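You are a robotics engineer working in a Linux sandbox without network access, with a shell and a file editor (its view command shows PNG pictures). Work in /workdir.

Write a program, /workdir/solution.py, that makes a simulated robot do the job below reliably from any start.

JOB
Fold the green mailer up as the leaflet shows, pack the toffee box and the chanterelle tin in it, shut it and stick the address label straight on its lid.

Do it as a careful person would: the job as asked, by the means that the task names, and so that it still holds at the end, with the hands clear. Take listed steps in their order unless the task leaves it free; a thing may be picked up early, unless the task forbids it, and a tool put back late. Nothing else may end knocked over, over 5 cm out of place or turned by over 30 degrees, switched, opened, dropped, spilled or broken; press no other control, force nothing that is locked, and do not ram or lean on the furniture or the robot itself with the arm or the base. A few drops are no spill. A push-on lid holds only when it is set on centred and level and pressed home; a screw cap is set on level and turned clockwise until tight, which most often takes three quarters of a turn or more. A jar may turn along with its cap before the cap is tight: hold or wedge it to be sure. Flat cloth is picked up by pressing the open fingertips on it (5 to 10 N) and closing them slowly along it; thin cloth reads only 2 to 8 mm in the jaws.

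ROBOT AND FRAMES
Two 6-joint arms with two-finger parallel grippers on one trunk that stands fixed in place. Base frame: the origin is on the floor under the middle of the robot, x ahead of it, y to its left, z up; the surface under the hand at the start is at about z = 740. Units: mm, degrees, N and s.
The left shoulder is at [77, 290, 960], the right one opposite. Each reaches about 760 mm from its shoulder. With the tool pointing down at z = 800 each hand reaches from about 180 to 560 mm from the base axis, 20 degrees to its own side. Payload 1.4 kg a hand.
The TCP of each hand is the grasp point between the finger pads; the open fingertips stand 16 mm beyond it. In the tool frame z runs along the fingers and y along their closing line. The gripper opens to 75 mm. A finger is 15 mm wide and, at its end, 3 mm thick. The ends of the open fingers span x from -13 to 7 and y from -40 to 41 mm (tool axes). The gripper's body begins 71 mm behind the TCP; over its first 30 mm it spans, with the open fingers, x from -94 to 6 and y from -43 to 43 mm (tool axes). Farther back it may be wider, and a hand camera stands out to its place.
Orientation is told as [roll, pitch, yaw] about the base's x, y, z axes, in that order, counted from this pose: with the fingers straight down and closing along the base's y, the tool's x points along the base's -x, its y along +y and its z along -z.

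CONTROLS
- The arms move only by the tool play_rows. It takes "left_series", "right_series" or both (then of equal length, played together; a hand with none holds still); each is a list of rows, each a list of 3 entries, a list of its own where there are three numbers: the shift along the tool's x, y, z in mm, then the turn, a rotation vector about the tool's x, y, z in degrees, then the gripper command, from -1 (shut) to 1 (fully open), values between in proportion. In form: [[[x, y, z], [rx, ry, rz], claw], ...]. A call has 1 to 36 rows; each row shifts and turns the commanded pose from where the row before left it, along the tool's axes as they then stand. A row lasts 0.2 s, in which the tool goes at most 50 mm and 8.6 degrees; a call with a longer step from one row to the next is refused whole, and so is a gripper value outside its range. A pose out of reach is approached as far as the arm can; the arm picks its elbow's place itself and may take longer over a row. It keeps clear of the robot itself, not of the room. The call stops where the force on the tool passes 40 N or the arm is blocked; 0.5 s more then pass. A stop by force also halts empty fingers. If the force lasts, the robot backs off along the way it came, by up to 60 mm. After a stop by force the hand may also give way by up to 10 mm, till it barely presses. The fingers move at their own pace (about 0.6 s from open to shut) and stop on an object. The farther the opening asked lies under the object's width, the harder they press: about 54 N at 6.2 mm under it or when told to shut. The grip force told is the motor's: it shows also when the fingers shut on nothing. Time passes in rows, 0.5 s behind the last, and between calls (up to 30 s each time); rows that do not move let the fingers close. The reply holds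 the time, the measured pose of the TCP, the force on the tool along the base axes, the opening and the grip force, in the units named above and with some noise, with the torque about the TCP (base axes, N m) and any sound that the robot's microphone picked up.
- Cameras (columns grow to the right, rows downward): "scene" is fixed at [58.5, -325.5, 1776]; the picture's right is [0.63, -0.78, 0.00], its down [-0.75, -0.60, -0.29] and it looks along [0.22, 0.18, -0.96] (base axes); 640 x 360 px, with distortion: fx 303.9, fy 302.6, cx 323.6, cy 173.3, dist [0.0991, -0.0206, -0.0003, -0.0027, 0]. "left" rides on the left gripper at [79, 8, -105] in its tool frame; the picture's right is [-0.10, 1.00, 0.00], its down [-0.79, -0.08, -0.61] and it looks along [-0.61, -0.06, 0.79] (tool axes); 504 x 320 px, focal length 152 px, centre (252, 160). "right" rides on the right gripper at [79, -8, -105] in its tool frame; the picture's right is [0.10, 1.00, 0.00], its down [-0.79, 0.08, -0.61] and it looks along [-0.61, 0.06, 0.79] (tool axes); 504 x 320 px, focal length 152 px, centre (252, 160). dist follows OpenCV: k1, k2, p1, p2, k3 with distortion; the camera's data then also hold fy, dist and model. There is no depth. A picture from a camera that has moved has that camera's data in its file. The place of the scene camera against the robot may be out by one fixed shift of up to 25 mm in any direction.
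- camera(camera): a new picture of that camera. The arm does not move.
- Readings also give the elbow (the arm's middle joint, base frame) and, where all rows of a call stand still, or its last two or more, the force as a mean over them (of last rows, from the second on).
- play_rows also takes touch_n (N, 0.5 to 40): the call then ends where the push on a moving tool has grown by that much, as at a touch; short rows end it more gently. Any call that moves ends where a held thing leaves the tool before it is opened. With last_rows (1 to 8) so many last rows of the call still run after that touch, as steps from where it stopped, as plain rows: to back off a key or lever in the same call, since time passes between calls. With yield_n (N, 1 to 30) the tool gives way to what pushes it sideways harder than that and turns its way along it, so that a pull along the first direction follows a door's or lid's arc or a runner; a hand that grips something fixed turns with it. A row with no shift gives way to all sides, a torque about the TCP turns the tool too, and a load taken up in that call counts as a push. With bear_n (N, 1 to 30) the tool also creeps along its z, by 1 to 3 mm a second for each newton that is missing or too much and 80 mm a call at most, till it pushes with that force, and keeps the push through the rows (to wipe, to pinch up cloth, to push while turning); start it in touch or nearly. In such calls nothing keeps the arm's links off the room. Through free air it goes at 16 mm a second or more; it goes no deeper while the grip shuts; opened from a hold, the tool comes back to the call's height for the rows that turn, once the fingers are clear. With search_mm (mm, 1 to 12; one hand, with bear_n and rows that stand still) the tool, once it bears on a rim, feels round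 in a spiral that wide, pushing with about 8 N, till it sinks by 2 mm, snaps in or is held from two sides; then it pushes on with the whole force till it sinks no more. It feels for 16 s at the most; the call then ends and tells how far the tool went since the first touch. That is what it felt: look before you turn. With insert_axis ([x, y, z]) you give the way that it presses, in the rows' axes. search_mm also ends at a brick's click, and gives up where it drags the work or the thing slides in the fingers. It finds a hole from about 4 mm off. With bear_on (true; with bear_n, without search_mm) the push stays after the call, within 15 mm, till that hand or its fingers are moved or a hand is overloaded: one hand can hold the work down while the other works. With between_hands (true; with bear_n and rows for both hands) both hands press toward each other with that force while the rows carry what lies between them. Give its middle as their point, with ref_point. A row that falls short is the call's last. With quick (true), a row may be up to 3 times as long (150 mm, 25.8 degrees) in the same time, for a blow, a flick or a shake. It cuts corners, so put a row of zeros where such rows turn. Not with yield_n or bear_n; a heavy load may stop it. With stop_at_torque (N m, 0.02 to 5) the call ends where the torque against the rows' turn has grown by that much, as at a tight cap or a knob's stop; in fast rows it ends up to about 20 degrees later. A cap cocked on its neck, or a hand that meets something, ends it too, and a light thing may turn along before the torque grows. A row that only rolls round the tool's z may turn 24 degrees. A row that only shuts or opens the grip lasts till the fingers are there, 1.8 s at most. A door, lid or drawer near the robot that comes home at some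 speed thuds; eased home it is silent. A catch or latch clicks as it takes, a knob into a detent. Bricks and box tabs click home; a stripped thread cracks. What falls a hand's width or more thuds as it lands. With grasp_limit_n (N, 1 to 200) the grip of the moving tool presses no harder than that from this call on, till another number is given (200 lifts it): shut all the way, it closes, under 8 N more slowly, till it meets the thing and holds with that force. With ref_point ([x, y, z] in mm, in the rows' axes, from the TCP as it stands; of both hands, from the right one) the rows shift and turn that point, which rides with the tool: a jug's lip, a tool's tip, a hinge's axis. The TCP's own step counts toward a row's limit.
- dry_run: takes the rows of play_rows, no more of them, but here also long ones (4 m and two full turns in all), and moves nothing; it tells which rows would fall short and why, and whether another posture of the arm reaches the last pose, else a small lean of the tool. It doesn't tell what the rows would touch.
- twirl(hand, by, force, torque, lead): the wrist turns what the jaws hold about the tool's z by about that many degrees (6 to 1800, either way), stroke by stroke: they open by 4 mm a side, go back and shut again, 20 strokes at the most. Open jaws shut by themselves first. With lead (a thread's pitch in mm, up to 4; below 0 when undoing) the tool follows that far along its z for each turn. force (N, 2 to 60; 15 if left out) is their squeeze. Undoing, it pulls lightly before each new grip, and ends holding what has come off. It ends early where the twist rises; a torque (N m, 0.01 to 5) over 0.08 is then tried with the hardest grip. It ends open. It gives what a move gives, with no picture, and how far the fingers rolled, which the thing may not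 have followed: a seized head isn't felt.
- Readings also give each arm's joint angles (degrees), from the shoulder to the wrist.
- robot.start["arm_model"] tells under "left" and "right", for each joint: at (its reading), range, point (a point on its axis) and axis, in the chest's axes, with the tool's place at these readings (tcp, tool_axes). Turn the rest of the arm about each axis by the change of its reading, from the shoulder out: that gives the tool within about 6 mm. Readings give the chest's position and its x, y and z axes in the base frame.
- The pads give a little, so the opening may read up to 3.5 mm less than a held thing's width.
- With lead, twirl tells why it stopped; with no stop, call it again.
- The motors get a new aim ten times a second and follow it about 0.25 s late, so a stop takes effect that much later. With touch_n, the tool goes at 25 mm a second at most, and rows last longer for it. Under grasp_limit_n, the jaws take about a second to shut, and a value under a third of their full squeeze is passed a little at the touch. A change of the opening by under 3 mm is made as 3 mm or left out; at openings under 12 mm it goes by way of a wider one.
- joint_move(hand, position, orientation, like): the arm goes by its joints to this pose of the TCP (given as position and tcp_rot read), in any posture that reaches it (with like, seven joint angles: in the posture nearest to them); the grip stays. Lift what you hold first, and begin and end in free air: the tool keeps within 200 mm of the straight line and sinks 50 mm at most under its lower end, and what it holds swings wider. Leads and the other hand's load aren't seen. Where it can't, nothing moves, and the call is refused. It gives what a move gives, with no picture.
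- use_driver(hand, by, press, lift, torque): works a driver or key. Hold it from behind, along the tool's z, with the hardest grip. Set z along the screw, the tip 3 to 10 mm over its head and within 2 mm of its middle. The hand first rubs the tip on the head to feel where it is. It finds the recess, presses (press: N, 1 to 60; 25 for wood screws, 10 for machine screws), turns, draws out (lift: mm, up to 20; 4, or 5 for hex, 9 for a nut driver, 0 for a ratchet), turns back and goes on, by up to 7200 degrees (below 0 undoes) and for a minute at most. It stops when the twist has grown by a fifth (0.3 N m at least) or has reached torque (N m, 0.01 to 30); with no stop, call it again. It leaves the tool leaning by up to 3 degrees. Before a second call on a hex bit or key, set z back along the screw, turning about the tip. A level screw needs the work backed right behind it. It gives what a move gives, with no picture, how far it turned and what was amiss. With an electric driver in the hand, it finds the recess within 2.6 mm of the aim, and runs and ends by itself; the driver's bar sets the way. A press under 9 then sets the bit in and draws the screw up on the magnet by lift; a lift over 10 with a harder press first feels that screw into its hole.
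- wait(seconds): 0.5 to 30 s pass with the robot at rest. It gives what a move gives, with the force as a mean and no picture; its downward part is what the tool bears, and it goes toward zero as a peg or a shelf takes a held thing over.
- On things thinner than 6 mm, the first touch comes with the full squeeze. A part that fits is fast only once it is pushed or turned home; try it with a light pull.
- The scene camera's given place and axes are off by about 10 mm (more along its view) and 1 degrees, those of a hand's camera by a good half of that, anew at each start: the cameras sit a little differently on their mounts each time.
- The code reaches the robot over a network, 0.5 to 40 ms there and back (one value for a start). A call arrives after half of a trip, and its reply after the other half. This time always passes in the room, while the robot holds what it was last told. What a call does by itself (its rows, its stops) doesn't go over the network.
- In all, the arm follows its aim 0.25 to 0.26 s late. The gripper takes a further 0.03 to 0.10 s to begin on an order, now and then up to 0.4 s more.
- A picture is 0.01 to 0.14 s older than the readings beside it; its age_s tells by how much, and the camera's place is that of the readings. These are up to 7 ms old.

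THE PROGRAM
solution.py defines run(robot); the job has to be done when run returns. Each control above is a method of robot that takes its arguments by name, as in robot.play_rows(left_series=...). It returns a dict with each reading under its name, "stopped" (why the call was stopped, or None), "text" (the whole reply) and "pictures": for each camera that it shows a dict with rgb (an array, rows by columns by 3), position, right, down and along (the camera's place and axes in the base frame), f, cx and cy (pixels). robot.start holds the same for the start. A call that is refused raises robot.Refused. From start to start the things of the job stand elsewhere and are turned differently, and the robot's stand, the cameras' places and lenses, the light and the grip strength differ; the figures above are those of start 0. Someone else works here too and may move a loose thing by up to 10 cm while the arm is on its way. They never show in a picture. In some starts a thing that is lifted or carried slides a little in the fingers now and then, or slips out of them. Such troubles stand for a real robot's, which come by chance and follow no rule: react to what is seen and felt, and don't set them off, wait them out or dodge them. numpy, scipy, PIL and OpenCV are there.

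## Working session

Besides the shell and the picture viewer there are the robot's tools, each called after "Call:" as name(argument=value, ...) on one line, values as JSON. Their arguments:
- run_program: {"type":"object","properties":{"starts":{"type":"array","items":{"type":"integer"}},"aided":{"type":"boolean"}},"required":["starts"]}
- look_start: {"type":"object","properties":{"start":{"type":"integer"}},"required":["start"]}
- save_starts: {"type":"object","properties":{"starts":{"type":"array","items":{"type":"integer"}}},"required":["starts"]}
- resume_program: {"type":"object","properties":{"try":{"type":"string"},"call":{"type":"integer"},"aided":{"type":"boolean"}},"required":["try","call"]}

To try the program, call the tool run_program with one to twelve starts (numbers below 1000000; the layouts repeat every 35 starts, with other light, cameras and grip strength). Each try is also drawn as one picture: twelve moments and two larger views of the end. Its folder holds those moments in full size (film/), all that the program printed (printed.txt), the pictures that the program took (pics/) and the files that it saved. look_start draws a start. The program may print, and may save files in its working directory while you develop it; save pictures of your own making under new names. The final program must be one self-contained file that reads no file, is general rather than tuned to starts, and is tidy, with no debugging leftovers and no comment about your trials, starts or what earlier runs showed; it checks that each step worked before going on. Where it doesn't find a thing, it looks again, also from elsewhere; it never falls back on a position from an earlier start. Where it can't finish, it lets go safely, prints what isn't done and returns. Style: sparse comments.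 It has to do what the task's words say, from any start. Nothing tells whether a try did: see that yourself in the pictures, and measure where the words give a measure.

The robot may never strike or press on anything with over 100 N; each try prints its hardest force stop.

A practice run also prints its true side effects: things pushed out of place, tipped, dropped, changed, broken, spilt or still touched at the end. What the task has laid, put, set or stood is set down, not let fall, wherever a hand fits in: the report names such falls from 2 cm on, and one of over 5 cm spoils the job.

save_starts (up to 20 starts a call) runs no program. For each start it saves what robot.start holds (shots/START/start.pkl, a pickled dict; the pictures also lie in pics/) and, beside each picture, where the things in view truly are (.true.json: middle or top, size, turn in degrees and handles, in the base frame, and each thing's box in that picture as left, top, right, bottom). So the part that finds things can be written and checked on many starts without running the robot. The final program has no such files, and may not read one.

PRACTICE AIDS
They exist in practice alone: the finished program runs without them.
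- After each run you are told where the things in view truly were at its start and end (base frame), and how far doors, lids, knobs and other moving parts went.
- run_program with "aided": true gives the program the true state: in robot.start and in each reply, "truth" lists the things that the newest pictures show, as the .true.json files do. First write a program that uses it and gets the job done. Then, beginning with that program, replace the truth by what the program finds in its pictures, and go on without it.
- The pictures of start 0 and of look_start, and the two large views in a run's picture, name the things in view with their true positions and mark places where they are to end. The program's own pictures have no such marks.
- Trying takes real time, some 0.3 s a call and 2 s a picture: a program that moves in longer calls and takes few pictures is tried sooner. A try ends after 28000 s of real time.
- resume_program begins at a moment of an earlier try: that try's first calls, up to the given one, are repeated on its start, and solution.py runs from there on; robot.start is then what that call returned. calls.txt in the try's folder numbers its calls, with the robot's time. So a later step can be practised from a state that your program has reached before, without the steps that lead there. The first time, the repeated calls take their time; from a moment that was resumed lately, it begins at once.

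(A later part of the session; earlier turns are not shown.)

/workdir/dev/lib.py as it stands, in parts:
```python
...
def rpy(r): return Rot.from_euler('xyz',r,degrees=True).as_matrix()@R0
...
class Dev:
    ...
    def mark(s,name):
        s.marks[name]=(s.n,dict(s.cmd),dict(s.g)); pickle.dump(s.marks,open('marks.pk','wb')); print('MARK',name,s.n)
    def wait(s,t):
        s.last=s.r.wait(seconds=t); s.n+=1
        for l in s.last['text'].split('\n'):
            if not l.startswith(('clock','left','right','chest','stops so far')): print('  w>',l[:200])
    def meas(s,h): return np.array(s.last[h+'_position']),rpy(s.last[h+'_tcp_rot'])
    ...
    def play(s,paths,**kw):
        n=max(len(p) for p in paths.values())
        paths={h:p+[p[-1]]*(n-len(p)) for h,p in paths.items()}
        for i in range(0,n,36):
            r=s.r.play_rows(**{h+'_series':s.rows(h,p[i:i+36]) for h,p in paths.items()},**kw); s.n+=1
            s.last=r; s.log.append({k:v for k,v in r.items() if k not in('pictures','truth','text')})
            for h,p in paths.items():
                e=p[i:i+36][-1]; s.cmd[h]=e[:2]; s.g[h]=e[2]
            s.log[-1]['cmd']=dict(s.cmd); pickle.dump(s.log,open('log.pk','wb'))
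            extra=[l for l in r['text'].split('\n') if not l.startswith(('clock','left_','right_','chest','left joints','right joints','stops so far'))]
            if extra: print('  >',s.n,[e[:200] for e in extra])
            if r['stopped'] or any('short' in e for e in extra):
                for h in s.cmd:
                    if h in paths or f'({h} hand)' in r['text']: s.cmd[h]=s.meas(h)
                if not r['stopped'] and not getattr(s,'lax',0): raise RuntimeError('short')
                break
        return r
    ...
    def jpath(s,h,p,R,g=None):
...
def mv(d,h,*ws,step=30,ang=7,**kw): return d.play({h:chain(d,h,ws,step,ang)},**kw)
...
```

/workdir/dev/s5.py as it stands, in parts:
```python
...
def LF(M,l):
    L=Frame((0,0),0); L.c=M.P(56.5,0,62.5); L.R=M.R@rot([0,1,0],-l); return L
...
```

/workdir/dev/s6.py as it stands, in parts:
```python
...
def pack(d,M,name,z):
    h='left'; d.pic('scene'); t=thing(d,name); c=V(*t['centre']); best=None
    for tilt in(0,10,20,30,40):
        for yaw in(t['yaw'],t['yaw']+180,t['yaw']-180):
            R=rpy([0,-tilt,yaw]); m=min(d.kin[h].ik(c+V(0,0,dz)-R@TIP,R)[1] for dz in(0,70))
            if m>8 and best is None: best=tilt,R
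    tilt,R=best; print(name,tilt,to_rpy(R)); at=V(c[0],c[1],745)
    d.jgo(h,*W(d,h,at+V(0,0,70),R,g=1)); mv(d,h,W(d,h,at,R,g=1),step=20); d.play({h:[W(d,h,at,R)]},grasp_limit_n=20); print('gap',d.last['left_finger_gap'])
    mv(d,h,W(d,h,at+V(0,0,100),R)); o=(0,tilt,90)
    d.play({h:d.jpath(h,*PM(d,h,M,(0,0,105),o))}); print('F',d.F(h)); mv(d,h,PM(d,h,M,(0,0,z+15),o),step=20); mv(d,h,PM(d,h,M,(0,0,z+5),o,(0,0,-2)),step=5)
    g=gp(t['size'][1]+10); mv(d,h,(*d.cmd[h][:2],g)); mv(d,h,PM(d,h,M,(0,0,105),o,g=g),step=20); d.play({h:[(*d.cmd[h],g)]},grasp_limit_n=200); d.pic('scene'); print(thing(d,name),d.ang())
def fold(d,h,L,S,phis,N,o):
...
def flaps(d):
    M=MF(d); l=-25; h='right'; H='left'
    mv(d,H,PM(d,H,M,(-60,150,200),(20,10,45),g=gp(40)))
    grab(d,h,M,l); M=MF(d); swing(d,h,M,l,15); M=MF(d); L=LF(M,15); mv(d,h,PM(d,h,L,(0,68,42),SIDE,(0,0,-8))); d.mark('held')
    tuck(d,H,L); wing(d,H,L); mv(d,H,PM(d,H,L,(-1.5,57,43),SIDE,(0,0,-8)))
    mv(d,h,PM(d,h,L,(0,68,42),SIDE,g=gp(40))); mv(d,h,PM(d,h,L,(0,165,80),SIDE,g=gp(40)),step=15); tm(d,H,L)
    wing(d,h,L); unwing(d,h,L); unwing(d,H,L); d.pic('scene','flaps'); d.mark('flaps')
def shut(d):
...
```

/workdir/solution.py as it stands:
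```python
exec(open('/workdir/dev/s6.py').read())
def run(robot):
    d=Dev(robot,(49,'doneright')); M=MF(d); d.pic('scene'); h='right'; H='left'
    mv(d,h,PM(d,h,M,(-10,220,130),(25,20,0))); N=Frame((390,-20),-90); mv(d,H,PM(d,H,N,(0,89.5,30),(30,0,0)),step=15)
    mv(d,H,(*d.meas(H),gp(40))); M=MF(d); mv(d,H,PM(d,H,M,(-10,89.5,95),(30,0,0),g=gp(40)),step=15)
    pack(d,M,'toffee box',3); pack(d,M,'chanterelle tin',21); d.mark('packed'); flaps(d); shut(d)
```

Call:
resume_program(try="049_start10", call=131, aided=true)

```text
start 10: the program crashed; ended at 319 s after 31 calls; force stops 0; side effects: none; picture: runs/052_start10/film.png
truly, at the start (base frame, mm): green mailer middle [448.0, 16.0, 741.0], turned -179.0 degrees; toffee box middle [595.0, 214.0, 749.0], turned -37.0 degrees; green mailer inside top [448.0, 12.0, 743.0], turned -179.0 degrees; chanterelle tin middle [458.0, 313.0, 749.0], turned -46.0 degrees; address label middle [569.0, -438.0, 815.0], turned -77.0 degrees; green mailer right back ear middle [334.0, -70.0, 741.0], turned to 0.0 degrees (shut 90.0, open 0.0); green mailer right lid wing middle [345.0, -158.0, 741.0], turned to 0.0 degrees (shut 90.0, open 0.0); green mailer right outer wall middle [324.0, 15.0, 741.0], turned to -0.0 degrees (shut 90.0, open 0.0); green mailer right wall top middle [290.0, 15.0, 741.0], turned to -0.0 degrees (shut 90.0, open 0.0); green mailer right inner wall middle [256.0, 14.0, 741.0], turned to -0.0 degrees (shut 90.0, open 0.0); green mailer back wall middle [448.0, -71.0, 741.0], turned to -0.0 degrees (shut 90.0, open 0.0); green mailer lid middle [449.0, -156.0, 741.0], turned to -0.0 degrees (shut 90.0, open 0.0); green mailer right front ear middle [332.0, 101.0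, 741.0], turned to -0.0 degrees (shut 90.0, open 0.0); green mailer tuck flap middle [450.0, -238.0, 741.0], turned to -0.0 degrees (shut 90.0, open 0.0); green mailer front wall middle [447.0, 103.0, 741.0], turned to 0.0 degrees (shut 90.0, open 0.0); green mailer left lid wing middle [554.0, -156.0, 741.0], turned to 0.0 degrees (shut 90.0, open 0.0)
truly, at the end (base frame, mm): green mailer middle [234.0, -197.0, 791.0], turned -65.0 degrees; toffee box middle [597.0, 218.0, 749.0], turned -33.0 degrees; green mailer inside top [238.0, -196.0, 789.0], turned -65.0 degrees; chanterelle tin middle [397.0, -20.0, 760.0], turned -93.0 degrees; address label middle [569.0, -438.0, 815.0], turned -77.0 degrees; green mailer right lid wing middle [404.0, -234.0, 802.0], turned to -1.0 degrees (shut 90.0, open 0.0); green mailer right wall top middle [313.0, -247.0, 849.0], turned to 80.1 degrees (shut 90.0, open 0.0); green mailer right back ear middle [344.0, -265.0, 770.0], turned to -67.6 degrees (shut 90.0, open 0.0); green mailer right outer wall middle [293.0, -264.0, 833.0], turned to 89.6 degrees (shut 90.0, open 0.0); green mailer right inner wall middle [291.0, -258.0, 832.0], turned to 99.1 degrees (shut 90.0, open 0.0); green mailer left front ear middle [197.0, -106.0, 810.0], turned to 89.5 degrees (shut 90.0, open 0.0); green mailer front wall middle [219.0, -186.0, 853.0], turned to 89.4 degrees (shut 90.0, open 0.0); green mailer back wall middle [290.0, -179.0, 764.0], turned to 89.1 degrees (shut 90.0, open 0.0); green mailer lid middle [361.0, -142.0, 775.0], turned to -40.9 degrees (shut 90.0, open 0.0); green mailer left wall top middle [238.0, -89.0, 803.0], turned to 87.4 degrees (shut 90.0, open 0.0); green mailer left outer wall middle [216.0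, -101.0, 785.0], turned to 89.5 degrees (shut 90.0, open 0.0)
truly, parts that move: green mailer right back ear turns from 90 (shut) to 0 (open) degrees: 0 at the start, -68.1 to 0 on the way, -67.6 at the end; green mailer right lid wing turns from 90 (shut) to 0 (open) degrees: 0 at the start, -1 to 0 on the way, -1 at the end; green mailer right outer wall turns from 90 (shut) to 0 (open) degrees: -0 at the start, -0 to 89.6 on the way, 89.6 at the end; green mailer right wall top turns from 90 (shut) to 0 (open) degrees: -0 at the start, -0 to 80.1 on the way, 80.1 at the end; green mailer right inner wall turns from 90 (shut) to 0 (open) degrees: -0 at the start, -0 to 99.1 on the way, 99.1 at the end; green mailer back wall turns from 90 (shut) to 0 (open) degrees: -0 at the start, -0 to 89.1 on the way, 89.1 at the end; green mailer lid turns from 90 (shut) to 0 (open) degrees: -0 at the start, -45.6 to -0 on the way, -40.9 at the end; green mailer right front ear turns from 90 (shut) to 0 (open) degrees: -0 at the start, -0 to 89.5 on the way, 89.5 at the end
toffee box 20 [  0. -20. -37.]
gap 44.3
  > 141 ['stopped in row 4 (left hand): the held thing left the tool; the commanded pose is now the measured one']
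F [ 4.4 -3.  -0.1]
{'name': 'toffee box', 'centre': [597.0, 218.0, 749.0], 'size': [110.0, 45.0, 18.0], 'yaw': -33.0, 'tilt': 0, 'foot_top_z': [740.0, 758.0]} M[235, -197, 791] -64 t55 liw=92 lwt=87 l=-41 rbe=-68 rfe=90 riw=99 rlw=-1 row=90 rwt=80 tf=10
chanterelle tin 0 [  0.   0. -46.]
gap 51.9
F [-6.4  7.4 -1. ]
{'name': 'chanterelle tin', 'centre': [397.0, -20.0, 760.0], 'size': [90.0, 52.0, 18.0], 'yaw': -93.0, 'tilt': 12, 'foot_top_z': [740.0, 780.0]} M[234, -197, 791] -65 t55 liw=92 llw=3 lwt=87 l=-41 rbe=-68 rfe=90 riw=99 rlw=-1 row=90 rwt=80 tf=10
MARK packed 160
  unreachable right [ 387.  -305.5  862. ] [ 30.5 -54.1  84.9] -19.19785613719287 4
  > 162 ['right hand out of reach, approached as far as the arm can: row 14 (row 14: joint 4 at its end (1 is at the shoulder); short by 3.0 mm and 5.0 degrees)']
Traceback (most recent call last):
  File "solution.py", line 6, in run
    pack(d,M,'toffee box',3); pack(d,M,'chanterelle tin',21); d.mark('packed'); flaps(d); shut(d)
                                                                                ~~~~~^^^
  File "<string>", line 33, in flaps
  File "<string>", line 7, in grab
  File "<string>", line 57, in play
RuntimeError: short
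```

```bash
cd /workdir; python3 - <<'E'
import pickle,numpy as np
L=pickle.load(open('runs/052_start10/log.pk','rb'))
for i,l in enumerate(L[3:20]): print(i+3,l['clock'],l['left_position'],l['left_contact_force'],l['left_finger_gap'],l['left_grasp_force'],l['stopped'])
E
ls runs/052_start10/film; python3 dev/view.py 52 .5 4 'film/*'
```

```text
3 279.8 [386.6, 62.5, 854.9] [1.2, 1.4, -1.8] 39.7 0.0 None
4 282.5 [595.3, 214.9, 842.7] [-9.4, 0.9, -0.8] 74.7 0.1 None
5 283.9 [598.2, 213.7, 772.5] [1.6, -0.1, 1.3] 74.7 0.1 None
6 286.6 [598.9, 213.2, 771.2] [-9.0, 1.1, 1.1] 44.3 17.2 None
7 288.2 [594.7, 214.6, 854.8] [-2.9, 0.6, -0.1] 26.4 0.0 stopped in row 4 (left hand): the held thing left the tool; the commanded pose is now the measured one
8 291.0 [403.0, -17.9, 859.4] [4.4, -3.0, -0.1] 0.0 4.7 None
9 292.5 [400.6, -16.7, 773.1] [-0.1, 0.2, 1.9] 0.0 4.3 None
10 293.6 [399.5, -15.8, 760.8] [-2.2, 1.9, 1.4] 0.0 4.5 None
11 294.7 [399.5, -16.1, 760.9] [0.1, -0.4, 0.1] 54.7 0.1 None
12 296.3 [401.3, -18.2, 856.9] [-0.2, 0.3, -1.6] 54.7 0.1 None
13 297.0 [401.6, -18.0, 856.8] [0.6, 0.3, -1.3] 54.7 0.1 None
14 299.8 [455.2, 311.2, 832.6] [5.3, -0.1, -0.1] 74.7 0.1 None
15 301.1 [459.0, 310.6, 762.0] [-0.4, 0.1, 1.3] 74.7 0.1 None
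16 303.5 [459.0, 310.7, 762.2] [-0.8, 0.3, 1.1] 51.9 16.8 None
17 304.8 [459.8, 309.5, 859.5] [-4.4, -0.3, -0.5] 51.9 16.2 None
18 307.5 [397.9, -24.6, 862.4] [-6.4, 7.4, -1.0] 51.9 16.5 None
19 308.8 [400.0, -24.9, 792.0] [3.9, -5.4, -1.5] 51.9 16.6 None
00_275s.png
01_275s.png
02_275s.png
03_275s.png
04_280s.png
05_295s.png
06_297s.png
07_297s.png
08_313s.png
09_313s.png
10_313s.png
11_319s.png
/workdir/runs/052_start10 12 (600, 1280, 3)
```

View /tmp/a.png

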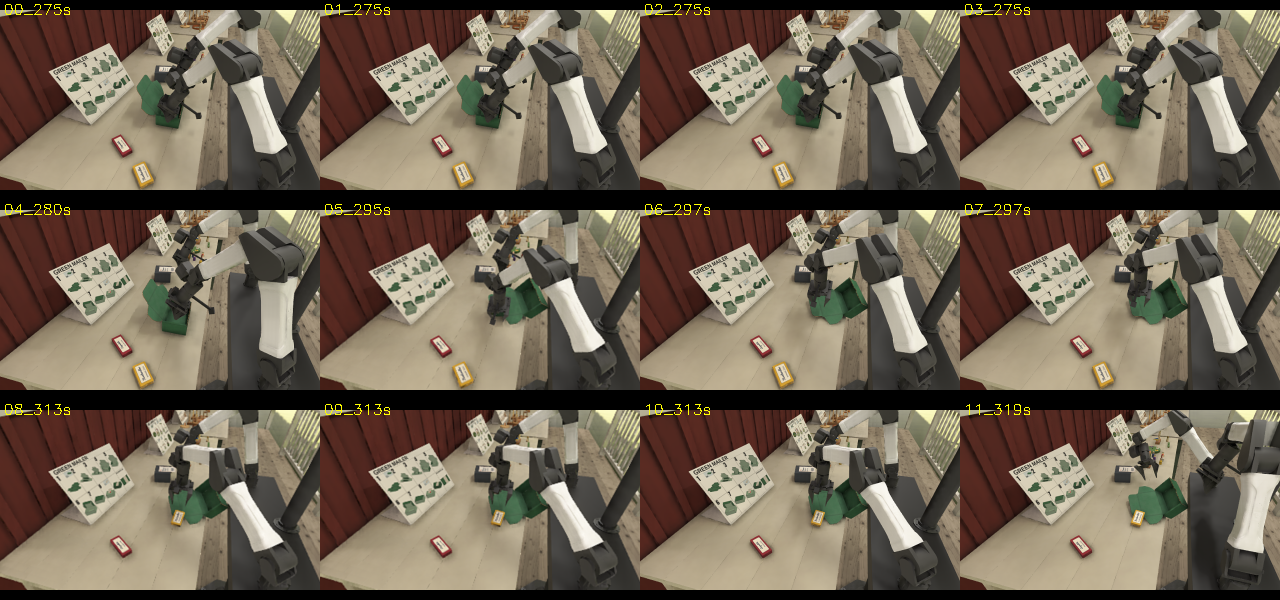

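```bash
cd /workdir; cat > /tmp/e.py <<'E'
exec(open('/workdir/dev/lib.py').read())
rows=[]
for s in (10,3,20,27):
    L=pickle.load(open(f'/workdir/runs/048_start{s}/log.pk','rb'))
    for i,l in enumerate(L):
        for h in('left','right'):
            if i and np.allclose(l['cmd'][h][0],L[i-1]['cmd'][h][0]): continue
            p=np.array(l[h+'_position']); e=p-l['cmd'][h][0]; r=Rot.from_matrix(rpy(l[h+'_tcp_rot'])@l['cmd'][h][1].T).as_rotvec(degrees=True)
            rows.append((np.hypot(p[0]-60,abs(p[1])-300),*e,*r,np.sign(l['cmd'][h][0][2]-L[i-1]['cmd'][h][0][2]),s))
R=np.array(rows)
for a,b in((0,380),(380,450),(450,500),(500,600)):
  for sg in(-1,1):
    m=(R[:,0]>a)&(R[:,0]<=b)&(R[:,7]==sg); print(a,b,sg,m.sum(),R[m,1:7].mean(0),R[m,1:7].std(0),np.abs(R[m,1:7]).max(0))
L=pickle.load(open('/workdir/runs/052_start10/log.pk','rb'))
for l in L[3:8]: print(l['cmd']['left'][0],l['left_position'],l['left_tcp_rot'],l['left_joint angles'],l['left_elbow'])
E
python3 /tmp/e.py
```

```text
0 380 -1 36 [-0.1  0.2  0.1  0.  -0.   0. ] [1.  1.2 0.8 0.2 0.2 0.2] [1.9 3.6 1.9 0.4 0.5 0.4]
0 380 1 56 [-0.1  0.1 -0.9 -0.   0.1 -0. ] [1.2 1.1 0.9 0.1 0.1 0.1] [4.  2.9 2.6 0.3 0.5 0.3]
380 450 -1 38 [ 0.  -0.2  0.1 -0.1 -0.   0. ] [1.  1.  1.  0.2 0.2 0.2] [3.3 2.9 2.4 0.5 0.4 0.4]
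380 450 1 44 [-0.1 -0.  -1.4 -0.   0.  -0. ] [0.9 1.  0.9 0.1 0.1 0.1] [2.9 2.1 3.4 0.3 0.4 0.2]
450 500 -1 27 [-0.2 -0.2 -0.2 -0.   0.   0. ] [1.1 1.1 1.1 0.2 0.2 0.2] [3.9 2.7 2.9 0.3 0.3 0.5]
450 500 1 63 [-0.1 -0.1 -1.3 -0.   0.1 -0. ] [0.9 1.  1.2 0.1 0.1 0.1] [2.9 2.5 3.8 0.4 0.4 0.5]
500 600 -1 11 [-0.2  0.2  0.7  0.1  0.   0.1] [1.  0.7 1.2 0.2 0.2 0.1] [2.4 1.5 3.5 0.4 0.4 0.4]
500 600 1 25 [ 0.1  0.3 -1.2  0.   0.1 -0. ] [0.8 1.1 1.4 0.1 0.1 0.1] [2.2 2.4 4.3 0.3 0.4 0.4]
[381.2  65.9 849.6] [386.6, 62.5, 854.9] [-1.0, -31.8, 3.0] [40.7, 20.3, 0.0, 112.1, 22.7, 110.6, 38.8] [144.9, 227.2, 1207.9]
[591.8 216.4 830.5] [595.3, 214.9, 842.7] [0.7, -22.2, -36.6] [8.1, 58.2, 0.0, 49.3, 52.4, 80.3, -26.6] [302.0, 264.9, 1099.0]
[591.8 216.4 760.5] [598.2, 213.7, 772.5] [0.7, -22.2, -36.6] [8.2, 63.2, 0.0, 55.8, 40.9, 80.3, -26.5] [313.0, 263.0, 1078.9]
[591.8 216.4 760.5] [598.9, 213.2, 771.2] [0.8, -22.2, -36.7] [8.3, 63.6, 0.0, 55.3, 41.0, 80.3, -26.6] [313.9, 263.2, 1077.0]
[591.8 216.4 860.5] [594.7, 214.6, 854.8] [0.6, -22.2, -36.6] [8.1, 57.9, 0.0, 47.1, 54.9, 80.2, -26.6] [301.1, 265.0, 1100.0]
```

```bash
cd /workdir
python3 - <<'E'
s=open('dev/lib.py').read()
s=s.replace("if h in paths or f'({h} hand)' in r['text']: s.cmd[h]=s.meas(h)","if h in paths or r['stopped']: s.cmd[h]=s.meas(h)")
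open('dev/lib.py','w').write(s)
s=open('dev/s6.py').read()
s=s.replace("d.play({h:d.jpath(h,*PM(d,h,M,(0,0,105),o))});","d.play({h:d.jpath(h,*PM(d,h,M,(-10,220,105),o))}); mv(d,h,PM(d,h,M,(0,0,90),o));")
s=s.replace("mv(d,h,PM(d,h,M,(0,0,105),o,g=g),step=20);","mv(d,h,PM(d,h,M,(0,0,90),o,g=g),PM(d,h,M,(-10,220,105),o,g=g),step=20);")
open('dev/s6.py','w').write(s)
s=open('solution.py').read()
s=s.replace("g=gp(40)),step=15)\n","g=gp(40)),step=15); d.cmd[H]=d.meas(H); mv(d,H,PM(d,H,M,(-10,220,105),(20,0,0),g=1))\n")
open('solution.py','w').write(s)
E
```

```text
(no output)
```

Call:
resume_program(try="049_start10", call=131, aided=true)

```text
start 10: the program ran to its end; ended at 421 s after 78 calls; force stops 0; side effects: none; picture: runs/053_start10/film.png
truly, at the start (base frame, mm): green mailer middle [448.0, 16.0, 741.0], turned -179.0 degrees; toffee box middle [595.0, 214.0, 749.0], turned -37.0 degrees; green mailer inside top [448.0, 12.0, 743.0], turned -179.0 degrees; chanterelle tin middle [458.0, 313.0, 749.0], turned -46.0 degrees; address label middle [569.0, -438.0, 815.0], turned -77.0 degrees; green mailer right back ear middle [334.0, -70.0, 741.0], turned to 0.0 degrees (shut 90.0, open 0.0); green mailer right lid wing middle [345.0, -158.0, 741.0], turned to 0.0 degrees (shut 90.0, open 0.0); green mailer right outer wall middle [324.0, 15.0, 741.0], turned to -0.0 degrees (shut 90.0, open 0.0); green mailer right wall top middle [290.0, 15.0, 741.0], turned to -0.0 degrees (shut 90.0, open 0.0); green mailer right inner wall middle [256.0, 14.0, 741.0], turned to -0.0 degrees (shut 90.0, open 0.0); green mailer back wall middle [448.0, -71.0, 741.0], turned to -0.0 degrees (shut 90.0, open 0.0); green mailer lid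 middle [449.0, -156.0, 741.0], turned to -0.0 degrees (shut 90.0, open 0.0); green mailer right front ear middle [332.0, 101.0, 741.0], turned to -0.0 degrees (shut 90.0, open 0.0); green mailer tuck flap middle [450.0, -238.0, 741.0], turned to -0.0 degrees (shut 90.0, open 0.0); green mailer front wall middle [447.0, 103.0, 741.0], turned to 0.0 degrees (shut 90.0, open 0.0); green mailer left lid wing middle [554.0, -156.0, 741.0], turned to 0.0 degrees (shut 90.0, open 0.0)
truly, at the end (base frame, mm): green mailer middle [394.0, -42.0, 741.0], turned -97.0 degrees; toffee box middle [388.0, -41.0, 752.0], turned -96.0 degrees; green mailer inside top [398.0, -43.0, 743.0], turned -97.0 degrees; chanterelle tin middle [390.0, -41.0, 770.0], turned -95.0 degrees; address label middle [569.0, -438.0, 815.0], turned -77.0 degrees; green mailer tuck flap middle [371.0, -39.0, 877.0], turned to 100.0 degrees (shut 90.0, open 0.0); green mailer lid middle [420.0, -45.0, 849.0], turned to 30.7 degrees (shut 90.0, open 0.0); green mailer left lid wing middle [410.0, 33.0, 838.0], turned to 103.1 degrees (shut 90.0, open 0.0); green mailer right lid wing middle [392.0, -121.0, 838.0], turned to 99.1 degrees (shut 90.0, open 0.0); green mailer left front ear middle [373.0, 51.0, 771.0], turned to 89.5 degrees (shut 90.0, open 0.0); green mailer left wall top middle [405.0, 48.0, 803.0], turned to 87.5 degrees (shut 90.0, open 0.0); green mailer left outer wall middle [405.0, 51.0, 772.0], turned to 89.6 degrees (shut 90.0, open 0.0); green mailer right wall top middle [384.0, -132.0, 803.0], turned to 83.4 degrees (shut 90.0, open 0.0); green mailer left inner wall middle [404.0, 44.0, 773.0], turned to 91.8 degrees (shut 90.0, open 0.0); green mailer back wall middle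 [450.0, -49.0, 772.0], turned to 91.2 degrees (shut 90.0, open 0.0); green mailer front wall middle [338.0, -35.0, 772.0], turned to 89.7 degrees (shut 90.0, open 0.0)
truly, parts that move: green mailer right back ear turns from 90 (shut) to 0 (open) degrees: 0 at the start, -70 to 0 on the way, -70 at the end; green mailer right lid wing turns from 90 (shut) to 0 (open) degrees: 0 at the start, -1.2 to 172 on the way, 99.1 at the end; green mailer right outer wall turns from 90 (shut) to 0 (open) degrees: -0 at the start, -0 to 89.6 on the way, 89.5 at the end; green mailer right wall top turns from 90 (shut) to 0 (open) degrees: -0 at the start, -0 to 83.4 on the way, 83.4 at the end; green mailer right inner wall turns from 90 (shut) to 0 (open) degrees: -0 at the start, -0 to 99.1 on the way, 95.9 at the end; green mailer back wall turns from 90 (shut) to 0 (open) degrees: -0 at the start, -0 to 91.3 on the way, 91.2 at the end; green mailer lid turns from 90 (shut) to 0 (open) degrees: -0 at the start, -39.2 to 60.2 on the way, 30.7 at the end; green mailer right front ear turns from 90 (shut) to 0 (open) degrees: -0 at the start, -0 to 89.5 on the way, 89.5 at the end
1 row=90 rwt=80 tf=100
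[183]  l tip [ 2. 61. 37.] F [-1.  2.  6.] gap 3.9 M[408, -30, 741] -83 t0 bw=91 lfe=90 liw=92 llw=172 low=90 lwt=88 l=15 rlw=1 row=90 rwt=80 tf=100
[186] fold r tip [ 3. 66. 46.] F [-5.  1.  3.] gap 42.0 M[406, -32, 742] -83 t0 liw=92 llw=172 low=90 lwt=88 l=14 rbe=-70 riw=96 rlw=134 row=90 rwt=83 tf=100
[188] flat r tip [ 5. 62. 43.] F [3. 8. 5.] gap 6.7 M[406, -30, 742] -84 t0 liw=92 llw=172 low=90 lwt=88 l=15 rbe=-70 riw=96 rlw=172 row=90 rwt=83 tf=100
[189] off r tip [ -1. 154.  73.] F [ 3.  1. -3.] gap 50.2 M[406, -30, 741] -84 t0 bw=91 lfe=90 liw=92 llw=172 low=90 lwt=88 l=15 rlw=99 row=90 rwt=83 tf=98
[190] off l tip [ -1. 149.  68.] F [ 4. -1. -2.] gap 49.9 M[406, -30, 741] -83 t0 lfe=90 liw=92 llw=104 low=90 lwt=88 rbe=-70 rfe=90 riw=96 rlw=99 row=90 rwt=83
MARK flaps 191
[195] 10 r tip [ 35.  12. 149.] F [ 2.  1. -0.] gap 0.0 M[401, -32, 742] -86 t0 fw=90 lfe=90 liw=92 llw=103 low=90 lwt=88 l=14 rfe=90 rlw=99 rwt=83 tf=98
[196] 30 r tip [  9.  13. 140.] F [-4.  0.  1.] gap 0.0 M[400, -33, 741] -87 t0 fw=90 lfe=90 liw=92 llw=103 low=90 lwt=88 l=31 rfe=90 rlw=99 rwt=83 tf=98
[197] 45 r tip [ -3.  14. 126.] F [1. 2. 1.] gap 0.0 M[394, -41, 741] -95 t0 bw=91 fw=90 lfe=90 liw=92 llw=103 low=90 lwt=88 l=39 rlw=99 rwt=83 tf=98
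[198] 55 r tip [-15.  13. 115.] F [6. 1. 1.] gap 0.0 M[393, -43, 741] -96 t0 bw=91 fw=90 lfe=90 liw=92 llw=103 low=90 lwt=88 l=51 rlw=99 rwt=83 tf=99
[199] 62 r tip [-22.  14. 107.] F [ 7. -1.  1.] gap 0.0 M[393, -43, 741] -96 t0 bw=91 fw=90 lfe=90 liw=92 llw=103 low=90 lwt=88 l=59 rlw=99 rwt=83 tf=100
[200] 70 r tip [-17.  10. 101.] F [3. 1. 8.] gap 0.0 M[393, -43, 741] -96 t0 bw=91 fw=90 lfe=90 liw=92 llw=103 low=90 lwt=88 l=60 rlw=99 rwt=83 tf=100
[201] 78 r tip [-10.   6.  95.] F [ 2.  3. 11.] gap 0.0 M[393, -43, 741] -96 t0 bw=91 fw=90 lfe=90 liw=92 llw=103 low=90 lwt=88 l=60 rlw=99 rwt=83 tf=100
[202] 85 r tip [-2.  3. 90.] F [ 5.  1. 13.] gap 0.0 M[393, -43, 741] -96 t0 bw=91 fw=90 lfe=90 liw=92 llw=103 low=90 lwt=88 l=60 rlw=99 rwt=83 tf=100
[203] 90 r tip [ 2.  1. 85.] F [ 5.  3. 15.] gap 0.0 M[393, -43, 741] -96 t0 bw=91 fw=90 lfe=90 liw=92 llw=103 low=90 lwt=88 l=60 rlw=99 rwt=83 tf=100
[205]  r tip [ 7.  3. 81.] F [ 5.  2. 16.] gap 0.0 M[393, -43, 741] -96 t0 bw=91 fw=90 lfe=90 liw=92 llw=103 low=90 lwt=88 l=60 rlw=99 rwt=83 tf=100
[209]  r tip [  6.   4. 180.] F [ 1. -0.  0.] gap 0.0 M[394, -42, 741] -97 t0 bw=91 fw=90 lfe=90 liw=92 llw=103 low=90 lwt=88 l=31 rlw=99 rwt=83 tf=100
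MARK shut 209
```

```bash
cd /workdir
cat >> dev/s6.py <<'E'
def shut(d):
    M=MF(d); H='left'; h='right'
    mv(d,H,PM(d,H,M,(-20,230,130),(15,45,90)))
    def A(l,gap,pitch,N=0,off=1.5,s=75):
        L=LF(M,l); return W(d,h,L.P(off,0,s),M.R@ori(h,pitch,0,90),L.R@V(-N,0,0),gp(gap),TIP+V(0,SG[h]*gap/2,0))
    mv(d,h,PM(d,h,M,(10,170,170),(10,40,90),g=1),PM(d,h,M,(10,0,205),(8,0,90),g=1)); mv(d,h,A(5,75,3),step=15); tm(d,h,M)
    for k in((20,70,5,1),(35,55,10,2),(48,40,15,3),(56,37,15,3),(62,36,15,3),(69,36,15,3),(71,60,8,3),(80,75,5,4),(88,75,5,4),(90,75,5,8),(90,75,5,16)): mv(d,h,A(*k),step=8); tm(d,h,M,k[0])
    d.wait(3); mv(d,h,up(d,h,100),step=10); tm(d,h,M); d.wait(20); d.pic('scene','shut'); tm(d,h,M); d.mark('shut')
E
cat > solution.py <<'E'
exec(open('/workdir/dev/s6.py').read())
def run(robot):
    d=Dev(robot,(53,'flaps')); shut(d)
E
```

```text
(no output)
```

Call:
resume_program(try="053_start10", call=191, aided=true)

```text
start 10: the program ran to its end; ended at 430 s after 18 calls; force stops 0; side effects: none; picture: runs/054_start10/film.png
truly, at the start (base frame, mm): green mailer middle [448.0, 16.0, 741.0], turned -179.0 degrees; toffee box middle [595.0, 214.0, 749.0], turned -37.0 degrees; green mailer inside top [448.0, 12.0, 743.0], turned -179.0 degrees; chanterelle tin middle [458.0, 313.0, 749.0], turned -46.0 degrees; address label middle [569.0, -438.0, 815.0], turned -77.0 degrees; green mailer right back ear middle [334.0, -70.0, 741.0], turned to 0.0 degrees (shut 90.0, open 0.0); green mailer right lid wing middle [345.0, -158.0, 741.0], turned to 0.0 degrees (shut 90.0, open 0.0); green mailer right outer wall middle [324.0, 15.0, 741.0], turned to -0.0 degrees (shut 90.0, open 0.0); green mailer right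 wall top middle [290.0, 15.0, 741.0], turned to -0.0 degrees (shut 90.0, open 0.0); green mailer right inner wall middle [256.0, 14.0, 741.0], turned to -0.0 degrees (shut 90.0, open 0.0); green mailer back wall middle [448.0, -71.0, 741.0], turned to -0.0 degrees (shut 90.0, open 0.0); green mailer lid middle [449.0, -156.0, 741.0], turned to -0.0 degrees (shut 90.0, open 0.0); green mailer right front ear middle [332.0, 101.0, 741.0], turned to -0.0 degrees (shut 90.0, open 0.0); green mailer tuck flap middle [450.0, -238.0, 741.0], turned to -0.0 degrees (shut 90.0, open 0.0); green mailer front wall middle [447.0, 103.0, 741.0], turned to 0.0 degrees (shut 90.0, open 0.0); green mailer left lid wing middle [554.0, -156.0, 741.0], turned to 0.0 degrees (shut 90.0, open 0.0)
truly, at the end (base frame, mm): green mailer middle [340.0, -37.0, 741.0], turned -85.0 degrees; toffee box middle [338.0, -37.0, 752.0], turned -84.0 degrees; green mailer inside top [344.0, -36.0, 743.0], turned -85.0 degrees; chanterelle tin middle [340.0, -35.0, 770.0], turned -84.0 degrees; address label middle [569.0, -438.0, 815.0], turned -77.0 degrees; green mailer tuck flap middle [361.0, -35.0, 906.0], turned to 98.2 degrees (shut 90.0, open 0.0); green mailer lid middle [391.0, -32.0, 857.0], turned to 3.7 degrees (shut 90.0, open 0.0); green mailer left lid wing middle [362.0, 43.0, 856.0], turned to 103.2 degrees (shut 90.0, open 0.0); green mailer right lid wing middle [376.0, -112.0, 856.0], turned to 99.5 degrees (shut 90.0, open 0.0); green mailer right wall top middle [348.0, -126.0, 803.0], turned to 84.0 degrees (shut 90.0, open 0.0); green mailer left wall top middle [331.0, 53.0, 803.0], turned to 87.2 degrees (shut 90.0, open 0.0); green mailer back wall middle [396.0,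 -31.0, 772.0], turned to 90.6 degrees (shut 90.0, open 0.0); green mailer front wall middle [283.0, -42.0, 772.0], turned to 89.5 degrees (shut 90.0, open 0.0); green mailer right inner wall middle [348.0, -123.0, 773.0], turned to 95.3 degrees (shut 90.0, open 0.0); green mailer left inner wall middle [332.0, 49.0, 773.0], turned to 92.1 degrees (shut 90.0, open 0.0); green mailer right outer wall middle [348.0, -130.0, 772.0], turned to 89.5 degrees (shut 90.0, open 0.0)
truly, parts that move: green mailer right back ear turns from 90 (shut) to 0 (open) degrees: 0 at the start, -69.6 to 0 on the way, -69.6 at the end; green mailer right lid wing turns from 90 (shut) to 0 (open) degrees: 0 at the start, -1 to 172 on the way, 99.5 at the end; green mailer right outer wall turns from 90 (shut) to 0 (open) degrees: -0 at the start, -0 to 89.6 on the way, 89.5 at the end; green mailer right wall top turns from 90 (shut) to 0 (open) degrees: -0 at the start, -0 to 84 on the way, 84 at the end; green mailer right inner wall turns from 90 (shut) to 0 (open) degrees: -0 at the start, -0 to 99.1 on the way, 95.3 at the end; green mailer back wall turns from 90 (shut) to 0 (open) degrees: -0 at the start, -0 to 91.3 on the way, 90.6 at the end; green mailer lid turns from 90 (shut) to 0 (open) degrees: -0 at the start, -39.4 to 27.7 on the way, 3.7 at the end; green mailer right front ear turns from 90 (shut) to 0 (open) degrees: -0 at the start, -0 to 89.5 on the way, 89.5 at the end
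[194]  r tip [ 13.   1. 137.] F [ 0. -1.  2.] gap 75.0 M[408, -30, 741] -83 t0 bw=91 fw=90 liw=92 llw=104 low=90 lwt=87 l=4 riw=95 rlw=100 rwt=84 tf=97
[195] 20 r tip [ -4.   1. 130.] F [ 4. -4.  0.] gap 70.1 M[403, -31, 741] -84 t0 bw=91 fw=90 liw=92 llw=103 lwt=87 l=15 riw=95 rlw=100 row=90 rwt=84 tf=97
  > 196 ['stopped in row 3 (right hand): the held thing left the tool; the commanded pose is now the measured one']
[196] 35 r tip [-15.   2. 119.] F [-1.  2.  0.] gap 56.3 M[385, -34, 741] -83 t0 bw=91 fw=90 liw=92 llw=103 lwt=87 l=15 riw=95 rlw=100 row=90 rwt=84 tf=107
[197] 48 r tip [-15.   0. 115.] F [ 0. -2. 13.] gap 49.4 M[378, -34, 742] -83 t0 bw=91 fw=90 liw=92 llw=103 lwt=87 l=13 riw=95 rlw=100 row=90 rwt=84 tf=116
[198] 56 r tip [-12.   0. 112.] F [-1.  2. 16.] gap 49.4 M[379, -33, 746] -83 t5 bw=91 fw=90 liw=92 llw=103 lwt=87 l=21 riw=95 rlw=100 row=90 rwt=84 tf=116
[199] 62 r tip [-11.   1. 110.] F [-2.  2. 19.] gap 49.4 M[379, -33, 748] -83 t7 bw=90 fw=90 liw=92 llw=103 lwt=87 l=25 riw=95 rlw=100 row=90 rwt=84 tf=116
[200] 69 r tip [-12.   3. 106.] F [-4. -0. 24.] gap 49.4 M[379, -33, 750] -83 t8 bw=90 fw=90 liw=92 llw=103 lwt=87 l=27 riw=95 rlw=100 row=90 rwt=84 tf=116
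[201] 71 r tip [-36.  -1.  87.] F [-1.  1.  3.] gap 58.5 M[360, -35, 741] -82 t0 bw=91 fw=90 liw=92 llw=103 lwt=87 l=19 riw=95 rlw=100 row=90 rwt=84 tf=113
[202] 80 r tip [-44.  -1.  83.] F [-1. -0. 19.] gap 75.0 M[359, -35, 742] -82 t0 bw=91 fw=90 liw=92 llw=103 lwt=87 l=16 riw=95 rlw=100 row=90 rwt=84 tf=108
[203] 88 r tip [-38.   0.  77.] F [-2.  3. 24.] gap 75.0 M[359, -34, 750] -83 t8 bw=91 fw=90 liw=92 llw=103 lwt=87 l=27 riw=95 rlw=100 row=90 rwt=84 tf=108
[204] 90 r tip [-40.   0.  74.] F [-2.  3. 30.] gap 75.0 M[359, -34, 749] -83 t7 bw=91 fw=90 liw=92 llw=103 lwt=87 l=27 riw=95 rlw=100 row=90 rwt=84 tf=108
[205] 90 r tip [-40.   0.  73.] F [-3.  2. 34.] gap 75.0 M[359, -33, 749] -83 t8 bw=91 fw=90 liw=92 llw=103 lwt=87 l=28 riw=95 rlw=100 row=90 rwt=84 tf=109
[207]  r tip [-39.  -1. 173.] F [ 5. -4.  0.] gap 75.0 M[340, -37, 741] -85 t0 bw=91 fw=90 liw=92 llw=103 lwt=87 l=4 riw=95 rlw=100 row=90 rwt=84 tf=98
[209]  r tip [-40.  -0. 172.] F [ 1. -1.  1.] gap 75.0 M[340, -37, 741] -85 t0 bw=91 fw=90 liw=92 llw=103 lwt=87 l=4 riw=95 rlw=100 row=90 rwt=84 tf=98
MARK shut 209
```

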